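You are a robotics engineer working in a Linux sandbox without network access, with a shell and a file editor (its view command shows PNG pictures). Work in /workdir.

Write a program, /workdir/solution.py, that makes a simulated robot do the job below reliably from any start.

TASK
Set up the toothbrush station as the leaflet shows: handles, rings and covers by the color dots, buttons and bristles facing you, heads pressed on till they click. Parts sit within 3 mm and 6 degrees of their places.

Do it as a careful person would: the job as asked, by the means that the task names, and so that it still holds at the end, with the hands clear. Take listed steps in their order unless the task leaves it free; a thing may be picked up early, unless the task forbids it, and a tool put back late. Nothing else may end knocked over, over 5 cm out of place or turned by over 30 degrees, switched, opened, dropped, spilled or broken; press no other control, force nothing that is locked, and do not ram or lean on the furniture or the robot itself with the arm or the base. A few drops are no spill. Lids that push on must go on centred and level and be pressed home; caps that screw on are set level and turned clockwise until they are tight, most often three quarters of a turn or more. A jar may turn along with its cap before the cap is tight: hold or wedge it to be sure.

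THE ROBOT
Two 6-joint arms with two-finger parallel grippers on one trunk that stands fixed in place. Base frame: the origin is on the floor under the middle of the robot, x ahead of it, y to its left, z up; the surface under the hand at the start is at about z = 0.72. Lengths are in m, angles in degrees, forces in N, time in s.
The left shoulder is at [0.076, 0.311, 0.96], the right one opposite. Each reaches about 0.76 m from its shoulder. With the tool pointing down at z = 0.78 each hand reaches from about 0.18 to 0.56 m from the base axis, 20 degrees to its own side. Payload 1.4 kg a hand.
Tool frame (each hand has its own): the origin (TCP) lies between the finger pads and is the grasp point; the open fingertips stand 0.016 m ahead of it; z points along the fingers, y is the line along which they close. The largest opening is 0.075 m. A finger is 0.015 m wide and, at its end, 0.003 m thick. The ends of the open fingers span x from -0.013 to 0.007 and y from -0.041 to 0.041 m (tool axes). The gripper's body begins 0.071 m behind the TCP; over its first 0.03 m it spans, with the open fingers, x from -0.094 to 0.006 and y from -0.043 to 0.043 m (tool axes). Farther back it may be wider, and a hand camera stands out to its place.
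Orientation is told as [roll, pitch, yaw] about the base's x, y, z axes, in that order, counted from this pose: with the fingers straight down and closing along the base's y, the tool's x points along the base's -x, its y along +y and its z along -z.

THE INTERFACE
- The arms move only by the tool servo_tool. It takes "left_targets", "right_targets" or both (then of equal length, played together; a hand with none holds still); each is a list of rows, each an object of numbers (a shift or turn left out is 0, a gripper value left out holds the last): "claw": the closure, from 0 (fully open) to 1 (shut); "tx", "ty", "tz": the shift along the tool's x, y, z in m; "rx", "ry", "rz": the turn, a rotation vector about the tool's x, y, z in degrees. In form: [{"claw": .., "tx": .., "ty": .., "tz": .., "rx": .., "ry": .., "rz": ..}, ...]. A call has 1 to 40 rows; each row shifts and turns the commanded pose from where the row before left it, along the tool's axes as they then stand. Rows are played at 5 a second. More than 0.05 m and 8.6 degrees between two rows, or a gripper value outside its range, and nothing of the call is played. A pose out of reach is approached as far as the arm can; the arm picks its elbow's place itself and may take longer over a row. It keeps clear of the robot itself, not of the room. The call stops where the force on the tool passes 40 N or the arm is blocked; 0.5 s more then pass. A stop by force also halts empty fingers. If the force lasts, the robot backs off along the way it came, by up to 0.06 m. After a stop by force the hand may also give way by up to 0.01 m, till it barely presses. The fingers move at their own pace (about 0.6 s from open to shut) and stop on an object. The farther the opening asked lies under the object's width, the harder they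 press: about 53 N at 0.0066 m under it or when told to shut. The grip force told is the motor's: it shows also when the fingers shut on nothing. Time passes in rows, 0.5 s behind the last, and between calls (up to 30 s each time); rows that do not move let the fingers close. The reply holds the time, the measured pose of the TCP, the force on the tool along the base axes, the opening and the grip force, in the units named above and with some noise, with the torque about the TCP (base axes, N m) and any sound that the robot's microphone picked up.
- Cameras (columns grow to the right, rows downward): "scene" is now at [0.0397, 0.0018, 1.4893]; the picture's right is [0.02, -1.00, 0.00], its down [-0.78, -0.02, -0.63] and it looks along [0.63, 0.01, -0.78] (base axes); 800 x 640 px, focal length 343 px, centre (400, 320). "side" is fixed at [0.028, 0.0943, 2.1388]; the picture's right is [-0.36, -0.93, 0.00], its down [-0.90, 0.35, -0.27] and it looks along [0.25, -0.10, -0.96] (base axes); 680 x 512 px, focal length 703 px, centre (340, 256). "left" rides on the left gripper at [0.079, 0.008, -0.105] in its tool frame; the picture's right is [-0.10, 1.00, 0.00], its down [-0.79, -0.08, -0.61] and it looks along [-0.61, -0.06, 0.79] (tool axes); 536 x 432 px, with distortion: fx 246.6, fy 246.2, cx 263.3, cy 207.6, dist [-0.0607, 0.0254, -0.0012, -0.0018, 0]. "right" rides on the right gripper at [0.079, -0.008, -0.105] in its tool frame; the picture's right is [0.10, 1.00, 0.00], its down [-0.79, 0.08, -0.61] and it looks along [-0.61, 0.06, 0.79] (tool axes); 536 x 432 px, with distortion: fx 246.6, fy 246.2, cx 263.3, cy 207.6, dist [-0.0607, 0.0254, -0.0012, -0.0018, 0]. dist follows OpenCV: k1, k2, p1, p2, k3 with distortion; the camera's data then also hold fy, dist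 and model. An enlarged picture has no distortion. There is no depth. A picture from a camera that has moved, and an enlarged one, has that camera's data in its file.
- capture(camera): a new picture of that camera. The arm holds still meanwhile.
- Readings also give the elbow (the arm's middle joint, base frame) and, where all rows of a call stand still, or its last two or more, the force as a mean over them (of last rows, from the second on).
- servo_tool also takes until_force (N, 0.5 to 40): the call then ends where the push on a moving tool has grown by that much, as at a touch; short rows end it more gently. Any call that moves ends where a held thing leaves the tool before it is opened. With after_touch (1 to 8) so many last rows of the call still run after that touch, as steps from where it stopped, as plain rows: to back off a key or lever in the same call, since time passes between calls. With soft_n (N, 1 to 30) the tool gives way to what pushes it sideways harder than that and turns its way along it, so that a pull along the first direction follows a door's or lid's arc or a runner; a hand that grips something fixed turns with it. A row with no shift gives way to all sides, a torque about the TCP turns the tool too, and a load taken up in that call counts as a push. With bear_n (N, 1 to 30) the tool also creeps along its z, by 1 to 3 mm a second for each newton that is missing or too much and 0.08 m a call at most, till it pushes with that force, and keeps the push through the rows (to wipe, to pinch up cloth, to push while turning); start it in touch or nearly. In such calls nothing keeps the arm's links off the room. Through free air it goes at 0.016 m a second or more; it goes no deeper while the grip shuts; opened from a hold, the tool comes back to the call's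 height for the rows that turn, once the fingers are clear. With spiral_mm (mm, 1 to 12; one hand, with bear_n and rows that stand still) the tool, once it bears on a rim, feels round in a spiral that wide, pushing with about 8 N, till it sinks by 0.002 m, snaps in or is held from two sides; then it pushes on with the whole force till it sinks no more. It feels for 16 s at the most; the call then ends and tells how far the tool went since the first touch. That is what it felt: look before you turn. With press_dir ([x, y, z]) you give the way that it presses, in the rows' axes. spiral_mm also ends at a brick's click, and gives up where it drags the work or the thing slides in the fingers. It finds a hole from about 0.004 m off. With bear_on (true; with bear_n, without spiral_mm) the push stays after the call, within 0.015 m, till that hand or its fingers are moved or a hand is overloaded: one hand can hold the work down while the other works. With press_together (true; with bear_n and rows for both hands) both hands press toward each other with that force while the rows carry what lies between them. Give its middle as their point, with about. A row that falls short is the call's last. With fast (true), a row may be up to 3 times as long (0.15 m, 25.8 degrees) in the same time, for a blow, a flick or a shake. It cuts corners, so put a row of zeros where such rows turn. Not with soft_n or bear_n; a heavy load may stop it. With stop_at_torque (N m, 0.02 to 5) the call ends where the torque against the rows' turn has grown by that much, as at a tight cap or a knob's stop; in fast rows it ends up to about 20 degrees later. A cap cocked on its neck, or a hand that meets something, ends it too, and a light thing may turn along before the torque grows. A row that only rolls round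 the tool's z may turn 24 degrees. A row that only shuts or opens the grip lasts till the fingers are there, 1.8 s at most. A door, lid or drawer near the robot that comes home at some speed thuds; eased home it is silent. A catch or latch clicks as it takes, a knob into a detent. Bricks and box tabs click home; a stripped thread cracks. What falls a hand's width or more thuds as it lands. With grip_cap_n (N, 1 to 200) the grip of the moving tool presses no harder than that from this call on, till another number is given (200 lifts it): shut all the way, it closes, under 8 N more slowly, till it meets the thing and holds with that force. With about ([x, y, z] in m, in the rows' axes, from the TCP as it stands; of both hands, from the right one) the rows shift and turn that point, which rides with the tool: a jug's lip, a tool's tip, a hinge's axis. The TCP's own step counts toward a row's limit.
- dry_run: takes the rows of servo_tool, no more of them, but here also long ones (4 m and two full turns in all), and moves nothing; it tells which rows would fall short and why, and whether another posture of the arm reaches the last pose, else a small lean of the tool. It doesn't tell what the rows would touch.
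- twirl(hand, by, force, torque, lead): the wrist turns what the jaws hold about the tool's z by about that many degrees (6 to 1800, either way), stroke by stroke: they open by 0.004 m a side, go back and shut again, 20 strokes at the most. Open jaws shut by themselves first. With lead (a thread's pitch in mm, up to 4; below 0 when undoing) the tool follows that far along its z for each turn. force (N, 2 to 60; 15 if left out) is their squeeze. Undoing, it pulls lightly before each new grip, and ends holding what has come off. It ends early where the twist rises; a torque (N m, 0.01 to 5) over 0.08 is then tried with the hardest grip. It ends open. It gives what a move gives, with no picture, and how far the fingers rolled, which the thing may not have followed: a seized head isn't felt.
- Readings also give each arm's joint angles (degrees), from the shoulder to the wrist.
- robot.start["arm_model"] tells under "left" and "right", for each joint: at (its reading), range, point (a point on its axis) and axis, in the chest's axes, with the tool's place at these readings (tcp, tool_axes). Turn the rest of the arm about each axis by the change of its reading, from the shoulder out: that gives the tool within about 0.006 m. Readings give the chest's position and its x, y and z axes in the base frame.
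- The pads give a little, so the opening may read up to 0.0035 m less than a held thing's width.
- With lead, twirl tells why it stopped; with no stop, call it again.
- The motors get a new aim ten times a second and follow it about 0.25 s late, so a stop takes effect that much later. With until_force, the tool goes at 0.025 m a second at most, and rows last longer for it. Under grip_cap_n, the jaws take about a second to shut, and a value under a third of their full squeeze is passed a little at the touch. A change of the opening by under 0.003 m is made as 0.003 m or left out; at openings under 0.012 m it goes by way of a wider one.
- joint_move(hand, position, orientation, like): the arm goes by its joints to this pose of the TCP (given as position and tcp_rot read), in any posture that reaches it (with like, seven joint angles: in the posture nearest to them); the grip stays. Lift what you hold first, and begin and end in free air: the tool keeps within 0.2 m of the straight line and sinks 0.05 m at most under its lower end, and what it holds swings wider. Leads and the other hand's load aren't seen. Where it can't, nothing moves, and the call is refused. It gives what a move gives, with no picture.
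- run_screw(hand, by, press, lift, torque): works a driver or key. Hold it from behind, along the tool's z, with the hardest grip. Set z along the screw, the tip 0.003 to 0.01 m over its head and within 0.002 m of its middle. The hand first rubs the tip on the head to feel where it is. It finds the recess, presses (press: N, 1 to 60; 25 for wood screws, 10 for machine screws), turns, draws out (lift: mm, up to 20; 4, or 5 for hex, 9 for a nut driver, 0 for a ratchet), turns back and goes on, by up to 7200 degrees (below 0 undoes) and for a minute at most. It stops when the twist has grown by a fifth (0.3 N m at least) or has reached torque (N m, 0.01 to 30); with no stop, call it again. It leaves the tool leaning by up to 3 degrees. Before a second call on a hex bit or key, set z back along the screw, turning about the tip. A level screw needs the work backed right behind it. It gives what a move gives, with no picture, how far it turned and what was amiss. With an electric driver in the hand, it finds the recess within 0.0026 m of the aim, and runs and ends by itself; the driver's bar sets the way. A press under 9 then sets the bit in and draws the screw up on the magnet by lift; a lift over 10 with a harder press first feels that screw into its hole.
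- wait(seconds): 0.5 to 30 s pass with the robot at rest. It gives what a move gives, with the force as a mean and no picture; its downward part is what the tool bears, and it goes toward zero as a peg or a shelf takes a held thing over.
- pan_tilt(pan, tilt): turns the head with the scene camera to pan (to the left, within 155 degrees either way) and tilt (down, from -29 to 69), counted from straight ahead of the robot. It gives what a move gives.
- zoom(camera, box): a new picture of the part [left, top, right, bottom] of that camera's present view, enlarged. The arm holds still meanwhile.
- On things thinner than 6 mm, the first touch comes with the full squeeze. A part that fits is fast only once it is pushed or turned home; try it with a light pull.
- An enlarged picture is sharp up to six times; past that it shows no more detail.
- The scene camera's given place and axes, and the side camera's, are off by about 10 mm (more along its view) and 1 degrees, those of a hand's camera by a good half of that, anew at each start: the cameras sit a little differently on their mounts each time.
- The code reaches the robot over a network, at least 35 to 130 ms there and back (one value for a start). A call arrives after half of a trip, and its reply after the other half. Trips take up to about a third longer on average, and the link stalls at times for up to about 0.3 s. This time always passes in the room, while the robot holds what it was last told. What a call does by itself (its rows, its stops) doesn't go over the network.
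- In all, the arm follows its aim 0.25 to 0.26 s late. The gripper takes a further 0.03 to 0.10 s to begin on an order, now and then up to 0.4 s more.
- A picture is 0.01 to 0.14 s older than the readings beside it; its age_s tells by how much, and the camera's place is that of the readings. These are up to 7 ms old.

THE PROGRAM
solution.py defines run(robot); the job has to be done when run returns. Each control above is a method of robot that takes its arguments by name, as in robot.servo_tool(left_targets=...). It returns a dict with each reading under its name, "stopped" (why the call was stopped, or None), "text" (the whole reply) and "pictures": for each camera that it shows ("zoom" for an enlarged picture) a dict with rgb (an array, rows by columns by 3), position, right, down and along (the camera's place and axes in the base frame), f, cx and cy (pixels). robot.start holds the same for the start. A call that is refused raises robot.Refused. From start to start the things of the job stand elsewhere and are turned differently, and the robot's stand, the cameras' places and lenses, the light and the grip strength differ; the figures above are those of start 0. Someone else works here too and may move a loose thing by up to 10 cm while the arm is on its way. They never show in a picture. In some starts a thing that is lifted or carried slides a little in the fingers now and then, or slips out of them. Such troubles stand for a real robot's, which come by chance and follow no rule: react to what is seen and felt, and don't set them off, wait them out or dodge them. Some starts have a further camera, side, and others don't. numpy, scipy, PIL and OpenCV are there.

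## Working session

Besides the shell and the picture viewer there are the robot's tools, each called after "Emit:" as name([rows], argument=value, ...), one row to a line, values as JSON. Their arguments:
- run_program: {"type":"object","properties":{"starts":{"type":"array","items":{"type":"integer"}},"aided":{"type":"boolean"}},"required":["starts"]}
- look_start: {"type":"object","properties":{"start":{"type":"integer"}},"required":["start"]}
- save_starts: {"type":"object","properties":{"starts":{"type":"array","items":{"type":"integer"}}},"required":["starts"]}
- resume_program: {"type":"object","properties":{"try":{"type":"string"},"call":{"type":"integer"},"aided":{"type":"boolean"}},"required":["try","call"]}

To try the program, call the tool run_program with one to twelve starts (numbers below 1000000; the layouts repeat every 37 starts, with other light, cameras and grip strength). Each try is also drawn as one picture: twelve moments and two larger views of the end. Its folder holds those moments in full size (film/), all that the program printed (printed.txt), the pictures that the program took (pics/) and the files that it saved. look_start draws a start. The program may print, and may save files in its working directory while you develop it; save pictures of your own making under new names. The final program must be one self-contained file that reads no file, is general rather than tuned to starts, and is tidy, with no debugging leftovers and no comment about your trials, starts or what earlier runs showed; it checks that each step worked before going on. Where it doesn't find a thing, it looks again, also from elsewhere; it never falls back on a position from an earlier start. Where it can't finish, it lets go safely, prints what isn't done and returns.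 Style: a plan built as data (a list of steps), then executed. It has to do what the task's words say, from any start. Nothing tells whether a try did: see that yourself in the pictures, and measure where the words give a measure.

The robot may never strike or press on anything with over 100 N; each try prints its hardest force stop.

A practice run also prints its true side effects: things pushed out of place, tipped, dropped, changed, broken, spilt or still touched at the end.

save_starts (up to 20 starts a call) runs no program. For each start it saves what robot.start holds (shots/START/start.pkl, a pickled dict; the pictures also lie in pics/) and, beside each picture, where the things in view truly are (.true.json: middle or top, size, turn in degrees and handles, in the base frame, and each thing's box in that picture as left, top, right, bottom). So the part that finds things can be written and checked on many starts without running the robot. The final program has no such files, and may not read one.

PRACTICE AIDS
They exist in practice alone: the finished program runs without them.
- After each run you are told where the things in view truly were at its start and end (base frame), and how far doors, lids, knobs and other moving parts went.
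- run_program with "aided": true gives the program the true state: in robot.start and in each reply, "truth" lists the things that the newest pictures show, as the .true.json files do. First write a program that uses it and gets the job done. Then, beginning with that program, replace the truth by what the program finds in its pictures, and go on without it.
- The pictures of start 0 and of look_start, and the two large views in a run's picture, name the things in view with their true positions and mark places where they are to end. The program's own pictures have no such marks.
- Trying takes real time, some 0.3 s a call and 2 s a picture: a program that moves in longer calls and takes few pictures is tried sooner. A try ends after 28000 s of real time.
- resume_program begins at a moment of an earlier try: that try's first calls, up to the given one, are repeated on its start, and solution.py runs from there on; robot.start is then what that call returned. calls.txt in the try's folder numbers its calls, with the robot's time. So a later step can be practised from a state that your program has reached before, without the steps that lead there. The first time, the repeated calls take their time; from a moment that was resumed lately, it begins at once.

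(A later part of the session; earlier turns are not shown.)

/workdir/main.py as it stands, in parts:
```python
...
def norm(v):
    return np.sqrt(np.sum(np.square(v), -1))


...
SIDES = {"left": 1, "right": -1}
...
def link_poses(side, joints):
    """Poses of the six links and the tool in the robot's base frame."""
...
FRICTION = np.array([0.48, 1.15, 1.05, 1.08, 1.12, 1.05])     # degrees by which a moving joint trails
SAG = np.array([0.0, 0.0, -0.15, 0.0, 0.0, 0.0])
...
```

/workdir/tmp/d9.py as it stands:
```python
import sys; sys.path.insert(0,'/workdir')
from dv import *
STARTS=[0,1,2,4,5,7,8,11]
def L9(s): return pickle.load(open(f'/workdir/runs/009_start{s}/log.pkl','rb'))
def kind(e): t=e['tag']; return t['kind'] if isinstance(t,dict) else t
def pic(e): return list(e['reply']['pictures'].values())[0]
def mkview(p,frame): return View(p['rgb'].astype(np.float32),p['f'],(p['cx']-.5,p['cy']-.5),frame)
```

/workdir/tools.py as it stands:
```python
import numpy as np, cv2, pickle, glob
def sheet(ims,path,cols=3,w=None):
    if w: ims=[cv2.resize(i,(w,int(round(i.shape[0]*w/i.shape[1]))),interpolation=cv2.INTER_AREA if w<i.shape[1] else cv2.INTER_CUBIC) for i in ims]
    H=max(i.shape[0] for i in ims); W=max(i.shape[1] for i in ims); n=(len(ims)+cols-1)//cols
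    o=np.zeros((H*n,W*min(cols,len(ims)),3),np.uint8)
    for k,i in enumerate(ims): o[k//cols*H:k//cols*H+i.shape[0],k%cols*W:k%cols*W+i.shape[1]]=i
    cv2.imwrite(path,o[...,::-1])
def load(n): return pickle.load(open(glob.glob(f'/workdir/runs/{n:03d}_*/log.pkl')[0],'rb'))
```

View /workdir/tmp/a.png

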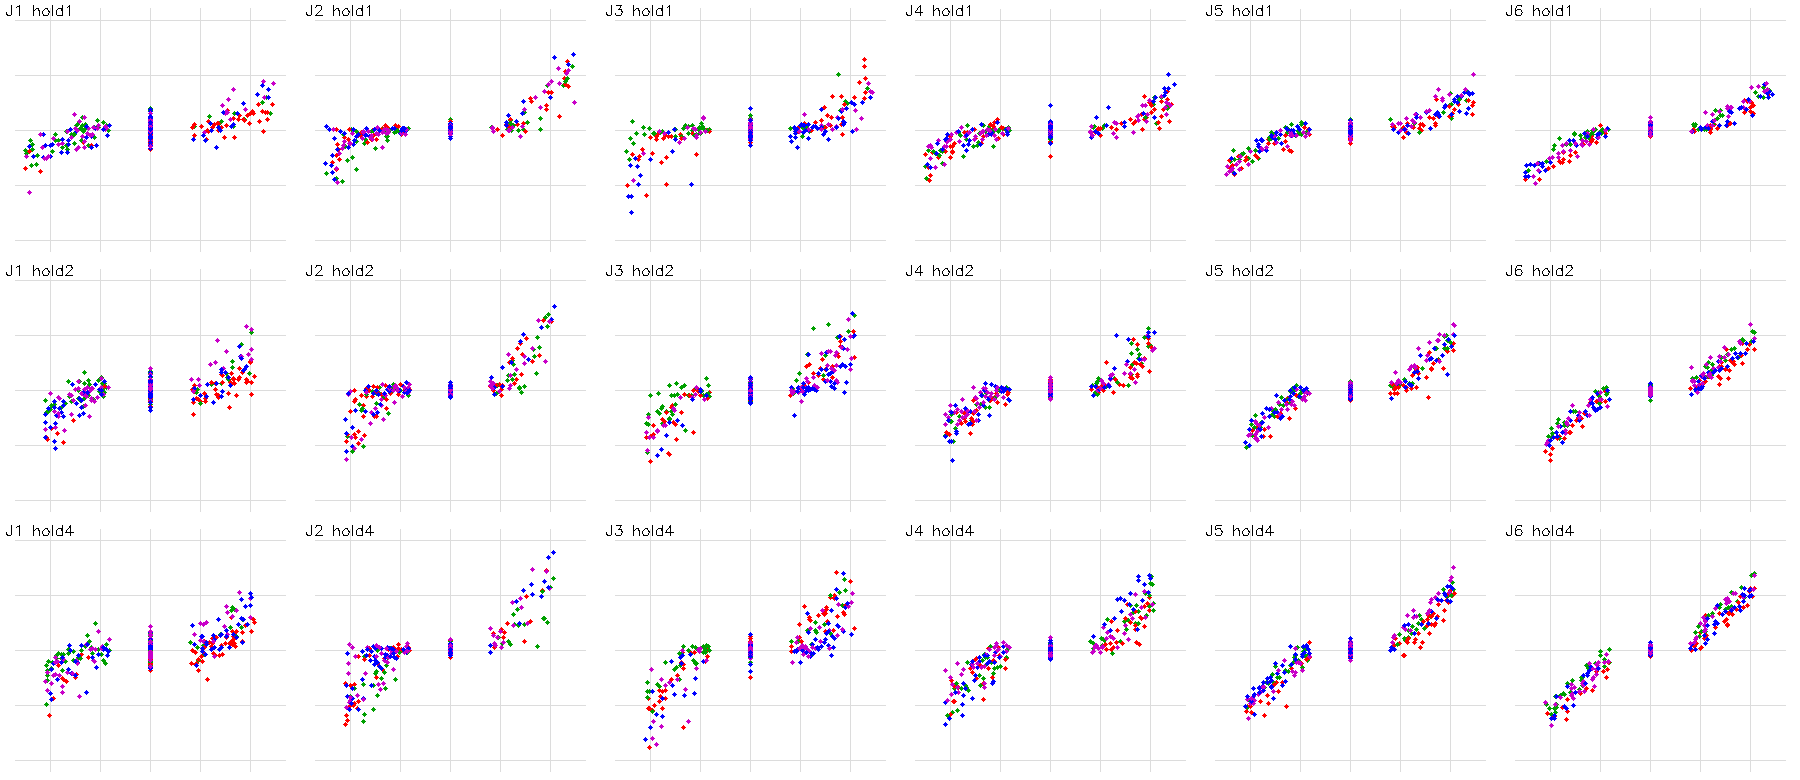

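```bash
cd /workdir && cat > tmp/n10b.py <<'E'
import sys; sys.path.insert(0,'/workdir')
from dv import *
from scipy.optimize import least_squares
L=sum([pickle.load(open(f'/workdir/runs/010_start{s}/log.pkl','rb')) for s in (0,3)],[])
A=lambda k:np.array([e[k] for e in L])
amp,q0,q1,c0,back,hold=A('amp'),A('q0'),A('q1'),A('c0'),A('back'),A('hold'); d=q1-q0; dt=(back-q1)-(c0-q0)
grp=np.arange(len(L))//180*2+(A('hand')=='left')
for j in range(6):
    z=(amp[:,j]==0)&(abs(c0-q0)[:,j]<.9)
    k=np.linalg.lstsq(dt[z,j:j+1],d[z,j],rcond=None)[0][0]; r=d[z,j]-k*dt[z,j]
    print(f'J{j+1} elastic {k:.2f} sd before {d[z,j].std():.3f} after {r.std():.3f} mad {1.48*np.median(abs(r)):.3f}',end=' | ')
    u=d[:,j]-k*dt[:,j]; a=amp[:,j]+SAG[j]-k*(q0-c0)[:,j]
    for h in (1,2,4):
        m=(amp[:,j]!=0)&(hold==h)
        def f(p,m): return p[0]*(np.maximum(a[m]-p[1],0)+np.minimum(a[m]+p[2],0))-u[m]
        s=least_squares(f,[.5,FRICTION[j],FRICTION[j]],args=(m,)); 
        rr=[]
        for g in range(12):
            mm=m&(grp==g); t=least_squares(lambda p:f(np.r_[s.x[0],p],mm),s.x[1:]); rr+=list(t.fun)
        small=abs(s.fun+u[m]); small=(small>.03)&(small<.3)
        print(f'h{h} g{s.x[0]:.2f} +{s.x[1]:.2f} -{s.x[2]:.2f} sd{s.fun.std():.2f} own{np.std(rr):.2f} small{s.fun[small].std():.2f}',end=' | ')
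    print()
E
python tmp/n10b.py
```

```text
J1 elastic -0.24 sd before 0.070 after 0.065 mad 0.059 | h1 g0.44 +0.52 -0.54 sd0.07 own0.06 small0.07 | h2 g0.62 +0.54 -0.54 sd0.09 own0.07 small0.09 | h4 g0.66 +0.52 -0.57 sd0.09 own0.07 small0.09 | 
J2 elastic -0.03 sd before 0.055 after 0.054 mad 0.051 | h1 g0.75 +1.28 -1.90 sd0.21 own0.12 small0.18 | h2 g1.04 +1.08 -1.54 sd0.27 own0.11 small0.20 | h4 g0.89 +0.81 -1.30 sd0.33 own0.16 small0.21 | 
J3 elastic -0.16 sd before 0.098 after 0.089 mad 0.074 | h1 g0.63 +1.22 -1.51 sd0.22 own0.14 small0.18 | h2 g0.74 +0.92 -1.17 sd0.24 own0.18 small0.22 | h4 g0.91 +0.97 -1.11 sd0.27 own0.21 small0.21 | 
J4 elastic -0.14 sd before 0.087 after 0.079 mad 0.077 | h1 g0.46 +1.25 -1.32 sd0.13 own0.11 small0.11 | h2 g0.66 +0.99 -1.08 sd0.17 own0.14 small0.14 | h4 g0.79 +0.95 -1.02 sd0.22 own0.17 small0.17 | 
J5 elastic -0.09 sd before 0.079 after 0.077 mad 0.070 | h1 g0.48 +1.21 -1.18 sd0.13 own0.09 small0.12 | h2 g0.79 +1.05 -1.10 sd0.16 own0.11 small0.13 | h4 g0.81 +0.91 -0.93 sd0.17 own0.11 small0.14 | 
J6 elastic -0.01 sd before 0.051 after 0.051 mad 0.047 | h1 g0.53 +1.09 -1.00 sd0.11 own0.08 small0.11 | h2 g0.73 +0.84 -0.80 sd0.13 own0.09 small0.11 | h4 g0.82 +0.71 -0.66 sd0.15 own0.11 small0.13 | 
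```

```bash
cd /workdir && cat > tmp/n10c.py <<'E'
import sys; sys.path.insert(0,'/workdir')
from dv import *
L=sum([pickle.load(open(f'/workdir/runs/010_start{s}/log.pkl','rb')) for s in (0,3)],[])
A=lambda k:np.array([e[k] for e in L])
amp,q0,q1,c0,back,hold=A('amp'),A('q0'),A('q1'),A('c0'),A('back'),A('hold'); d=q1-q0
grp=np.arange(len(L))//180*2+(A('hand')=='left')
R=[]
for e in L:
    act=np.flatnonzero(abs(e['amp'])>.9*FRICTION)
    if len(act)<=2:
        sd=SIDES[e['hand']]; p=lambda q:link_poses(sd,q)[-1][:3,3]
        J=np.array([p(e['q0']+v)-p(e['q0']) for v in np.eye(6)*.01]).T*100; m=p(e['q1'])-p(e['q0'])
        r=m-(J[:,act]@np.linalg.lstsq(J[:,act],m,rcond=None)[0] if len(act) else 0); R.append((len(act),norm(r)/np.sqrt(3-len(act))))
        if len(act)==0: print(m.round(2),(e['c0']-e['q0']).round(2),(e['q1']-e['q0']).round(2))
R=np.array(R)
for k in range(3): print(k,np.percentile(R[R[:,0]==k,1],[50,75,90,100]))
for j in range(6):
    z=amp[:,j]==0
    print(j+1,'mean by group',np.array([d[z&(grp==g),j].mean() for g in range(12)]).round(2),'vs c0',np.polyfit((c0-q0)[z,j],d[z,j],1).round(2), 'prev',np.polyfit(np.roll(d,2,0)[z,j],d[z,j],1).round(2))
E
python tmp/n10c.py
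```

```text
[-0.3 -0.5  1. ] [ 0.08 -0.34 -0.08 -0.52 -0.21 -0.06] [ 0.14 -0.11 -0.08  0.1   0.14  0.04]
[ 0.3  0.4 -0.1] [-0.07 -0.09 -0.2   0.03  0.18  0.42] [-0.13  0.06 -0.1   0.13 -0.14  0.  ]
[-0.  -0.2 -0. ] [-0.1   0.29 -0.28  0.16 -0.13 -0.04] [-0.02  0.    0.   -0.02 -0.12 -0.01]
[-0.1  0.  -0.2] [-0.07 -0.05 -1.04  0.15  0.05 -0.  ] [-0.    0.08 -0.11  0.12 -0.01  0.  ]
[ 0.2 -0.1  0.1] [ 0.04 -0.31 -0.26  0.11 -0.03 -0.03] [-0.02  0.07 -0.13  0.06 -0.01 -0.01]
[ 0.1 -0.1 -0. ] [-0.04 -0.01 -0.13  0.04 -0.1   0.02] [-0.02  0.01 -0.01  0.   -0.01 -0.02]
[-0.  -0.3 -0.2] [-0.08 -0.93 -0.45 -0.08 -0.08 -0.38] [ 0.01  0.03  0.03 -0.07 -0.09 -0.04]
[-0.1 -0.2 -0. ] [-0.15 -0.13  0.01 -0.58 -0.13 -0.15] [-0.02 -0.04  0.06 -0.04 -0.15 -0.11]
0 [0.14 0.23 0.41 0.67]
1 [0.15 0.26 0.41 0.93]
2 [0.11 0.24 0.38 2.64]
1 mean by group [-0.02  0.   -0.03  0.03 -0.04  0.04  0.    0.    0.    0.02  0.02  0.03] vs c0 [-0.15  0.  ] prev [-0.03  0.  ]
2 mean by group [ 0.01 -0.01  0.01  0.    0.02  0.01  0.01  0.01  0.    0.    0.01  0.01] vs c0 [-0.    0.01] prev [0.01 0.01]
3 mean by group [-0.    0.01  0.01 -0.01 -0.04  0.02 -0.01  0.   -0.02 -0.   -0.04 -0.01] vs c0 [ 0.01 -0.01] prev [-0.02 -0.01]
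4 mean by group [-0.01  0.01 -0.01  0.01 -0.01 -0.01  0.    0.02 -0.   -0.    0.03  0.03] vs c0 [0.07 0.01] prev [-0.01  0.  ]
5 mean by group [-0.01  0.   -0.06  0.02 -0.01  0.02 -0.   -0.01 -0.    0.    0.01  0.  ] vs c0 [-0.06 -0.  ] prev [ 0.02 -0.  ]
6 mean by group [-0.01 -0.   -0.01 -0.   -0.01  0.01  0.    0.01 -0.    0.    0.01 -0.01] vs c0 [-0.04  0.  ] prev [0.03 0.  ]
```

```bash
cd /workdir
cat > tmp/v1.py <<'E'
from d9 import *
L=L9(5); T=[pic(e)['rgb'] for e in L if kind(e) in('tile','leaf')]
sheet([T[0],T[1]],'/workdir/tmp/a.png',2)
E
cd tmp && python v1.py
```

```text
(no output)
```

View /workdir/tmp/a.png

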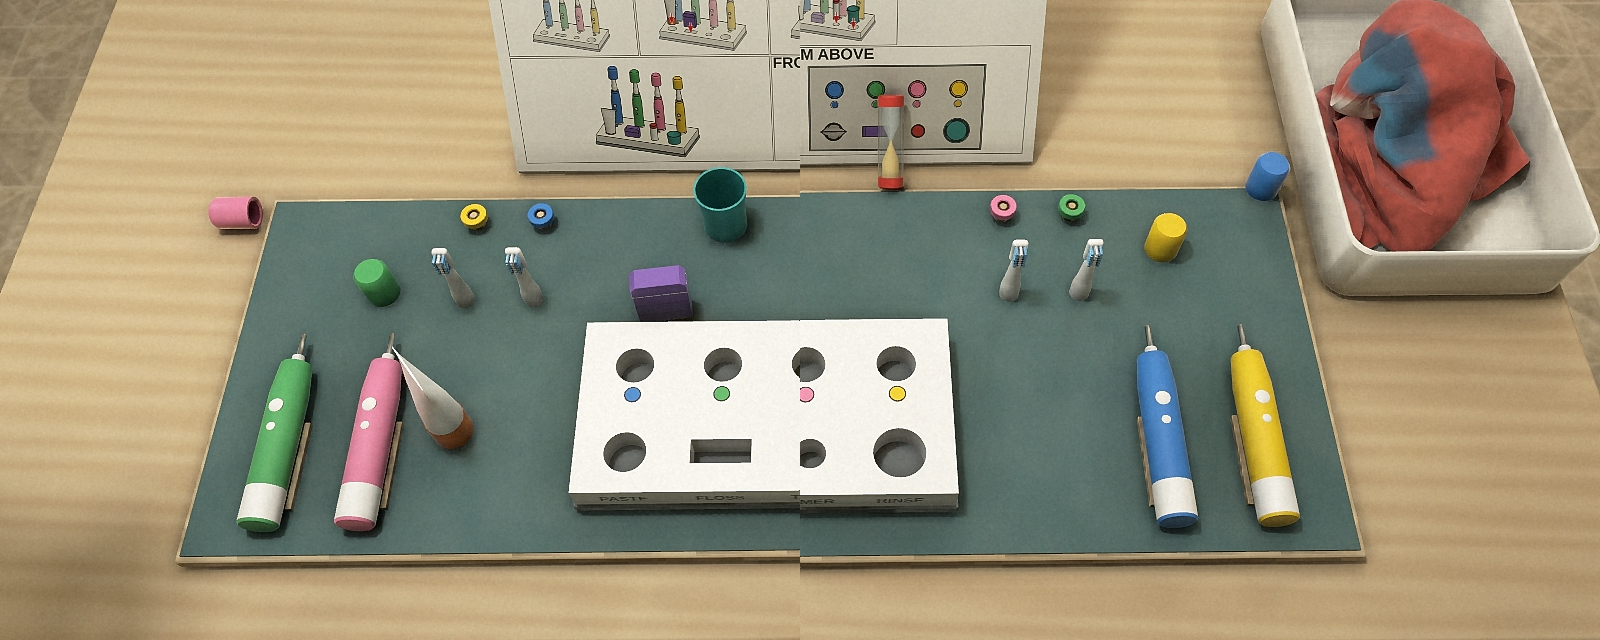

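```bash
cd /workdir && ls -t tmp/*.py | head -20; grep -l mount9 tmp/*.py; cat $(grep -l "dump.*mount9" tmp/*.py); python -c "
import pickle,numpy as np
np.set_printoptions(precision=2,suppress=True)
g=pickle.load(open('tmp/gain9.pkl','rb')); print(np.array(list(g.values())).T if isinstance(g,dict) else g)"; cat $(ls -t tmp/k9*.py | head -1)
```

```text
tmp/v1.py
tmp/n10c.py
tmp/n10b.py
tmp/n10.py
tmp/sol009.py
tmp/ks.py
tmp/p9d.py
tmp/p9c.py
tmp/p9b.py
tmp/p9.py
tmp/h9b.py
tmp/c9.py
tmp/shapefit.py
tmp/s9.py
tmp/h9.py
tmp/f9b.py
tmp/f9.py
tmp/col9b.py
tmp/col9.py
tmp/k9e.py
tmp/f9.py
tmp/f9b.py
tmp/h9.py
tmp/h9b.py
tmp/s9.py
from k9b import *
from shapefit import shapefit
from c9 import truth_parts
C=pickle.load(open('col9.pkl','rb')); G={}
for s in STARTS:
    for cam in('scene','left','right'):
        E=[e for e in C if e['s']==s and e['cam']==cam]; c=np.concatenate([e['c'] for e in E]); rgb=np.vstack([e['rgb'] for e in E]); mt=np.median(rgb[c==COLOURS.index('mat')],0); G[s,cam]=(MAT_TINT/(mt/mt.mean())).astype(np.float32)
pickle.dump(G,open('gain9.pkl','wb'))
MO={}
for s in STARTS:
    for n in SIDES:
        x,e,cam=solve2(s,n,'none'); MO[s,n]=data(s,n)[3]@from_twist(x[12:18]); print(s,n[0],x[12:18].round(1),end=' |')
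pickle.dump(MO,open('mount9.pkl','wb'))
[[1.03 1.15 1.02 0.96 1.   1.03 1.   1.   0.97 0.96 0.94 0.95 0.99 0.97
  0.97 0.95 0.96 0.96 1.02 1.03 1.05 0.99 0.97 0.91]
 [0.99 0.99 0.99 0.99 0.99 0.98 0.99 0.99 1.   0.98 0.98 0.99 0.99 0.98
  0.98 0.99 0.99 0.99 1.   1.   1.01 0.98 0.99 1.  ]
 [0.99 0.92 0.99 1.05 1.01 0.99 1.01 1.01 1.03 1.06 1.08 1.06 1.02 1.04
  1.05 1.06 1.05 1.05 0.99 0.97 0.95 1.02 1.03 1.1 ]]
from k9d import *
from c9 import *
ims=[]
for s,n,q0 in((7,'left',[22,-8,105,53,92,-19]),(2,'left',[26,26,99,77,101,-18]),(5,'left',[-10,5,149,-53,35,-110])):
    L=L9(s); r=[r for r in D9[s]['rec'] if r['hand']==n and abs(r['q']-q0).max()<1][0]; st=Frame(pieces=station_pieces()); mat=Frame(pieces=[block('mat',(-100,200),(-400,400),(-34.1,-34))])
    v=mkview(pic(L[r['i']]),Frame(r['cam'])); ims.append(overlay(v,[st,mat],[st,mat],crop=False)); print(r['sup'],np.sqrt(np.diag(r['cov'])))
fitsheet(ims,cols=3,size=520)
# pooled known terms
rows=[];ys=[]
for s in STARTS:
  for n in SIDES:
    x,e,dq,q,cmd=solve(s,n,lambda s,q,c:np.concatenate([diag(c-q),diag(gravity(s,q))[...,1:]],-1))
    ok=(q[:,2]>55)&(abs(q[:,4]-90)<60)&(norm(e[:,:3])<4); A,L=axes(SIDES[n],q); p=apply(L[6],np.array([-30,0,-100.]))
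    g=np.stack([-np.cross(a,p-o)[:,2]/1e3 for a,o in A],-1)
    rows.append(np.stack([cmd-q,np.tanh((cmd-q)/.25),g],-1)[ok]); ys.append(dq[ok])
for j in range(6):
    F=np.vstack([r[:,j]-r[:,j].mean(0) for r in rows]); y=np.concatenate([d[:,j]-d[:,j].mean() for d in ys]); c=np.linalg.lstsq(F,y,rcond=1e-6)[0]
    c2=np.linalg.lstsq(F[:,1:],y,rcond=1e-6)[0]
    print(j,c.round(3),'%.3f -> %.3f'%(y.std(),(y-F@c).std()),c2.round(3),'%.3f'%(y-F[:,1:]@c2).std())
```

```bash
cd /workdir && cat tmp/f9b.py; cat tmp/k9d.py | head -40
```

```text
from d9 import *
from shapefit import shapefit
G=pickle.load(open('gain9.pkl','rb')); MO=pickle.load(open('mount9.pkl','rb'))
def make(p,b):
    F=np.array([[p['z0'],p['f0'],p['b0'],0,p['o0']],[p['z1'],p['f1'],p['b1'],0,p['o1']],[p['z2'],p['f2'],p['b2'],p['i2'],p['o2']],[-30,p['f3'],p['b3'],p['i3'],p['o3']],[-45,p['f4'],p['b4'],p['i4'],p['o4']],[-54,6.4,-94,3,24],[-70,6.4,-94,3,24]])
    m.FINGER=F; return finger_pieces(b.side)
par=dict(z0=16,f0=5.2,b0=-4.6,o0=2,z1=14.8,f1=6,b1=-5.9,o1=2.7,z2=-11,f2=6,b2=-28.5,i2=.3,o2=7,f3=6.2,b3=-46,i3=1.9,o3=14.7,f4=6.4,b4=-67,i4=2.8,o4=21)
items=[];free=[];sets=[]
for s in STARTS:
    L=L9(s)
    for n in SIDES:
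        cam=Frame(MO[s,n]); cam.doubt(.6,.1); cam.doubt(0,(0,0,1.5),about=apply(inverse(MO[s,n]),np.array([-44.,0,0]))); free.append(cam); body=Frame(pieces=link_pieces()[-1])
        for e in [e for e in L if kind(e)=='finger' and e['tag']['hand']==n][:3]:
            v=mkview(pic(e),cam); v.image=v.image*G[s,n]; w=e['tag']['reply'][n+'_grip_width']*1e3; fs=[]
            for side in(1,-1): f=Frame(shift(y=side*w/2)); f.side=side; f.pieces=make(par,f); fs.append(f); items.append((v,f))
            v.occl=fs+[body]; sets.append((v,fs,body))
p=shapefit(make,par,items,free,reaches=(4,2.5,1.5,1,.7,.5),prior=1.)
print(np.array([to_twist(f.local@inverse(M)) for f,M in zip(free,MO.values())]).round(1)[:8])

from k9b import *
def jac(side,q):
    A,L=axes(side,q); p=L[-1][...,:3,3]
    return np.stack([np.concatenate([np.cross(a,p-o)/1e3,a],-1) for a,o in A],-1)
def solve3(s,n,lam,w,base=1.):
    q,cmd,cam,mount,B=data(s,n); side=SIDES[n]; k0=known(side,q,cmd)
    J=jac(side,q)*np.r_[1,1,1,w,w,w][:,None]; G=np.degrees(np.swapaxes(J,1,2)@np.linalg.inv(J@np.swapaxes(J,1,2)+lam**2*np.eye(6)))[...,:3]/1e3
    model=lambda x:from_twist(x[:6])@B@link_poses(side,q+k0+x[6:12]+G@x[18:])[-1]@mount@from_twist(x[12:18])
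    P=np.r_[base*np.r_[10,10,10,1,1,1],[3]*6,8,8,8,1,1,1,15,15,15]
    f=lambda x:np.r_[(tw(inverse(model(x))@cam)/(.5,.5,.5,.12,.12,.12)).ravel(),x/P]
    x=least_squares(f,np.zeros(21),loss='soft_l1').x; return x,tw(inverse(model(x))@cam)
if __name__=='__main__':
  for lam,w in((.01,1),(.02,1),(.04,1),(.07,1),(.04,.3),(.02,.3),(.04,.1)):
    o=''
    for s,n in((8,'left'),(0,'right'),(7,'left'),(5,'right'),(5,'left'),(2,'left')):
        x,e=solve3(s,n,lam,w); o+=' | %.2f %.2f'%(np.sqrt((e[:,:3]**2).sum(1).mean()),np.sqrt((e[:,3:]**2).sum(1).mean()))
        if s==8: y=x
    print(lam,w,o,y[:3].round(0),y[18:].round(0))
```

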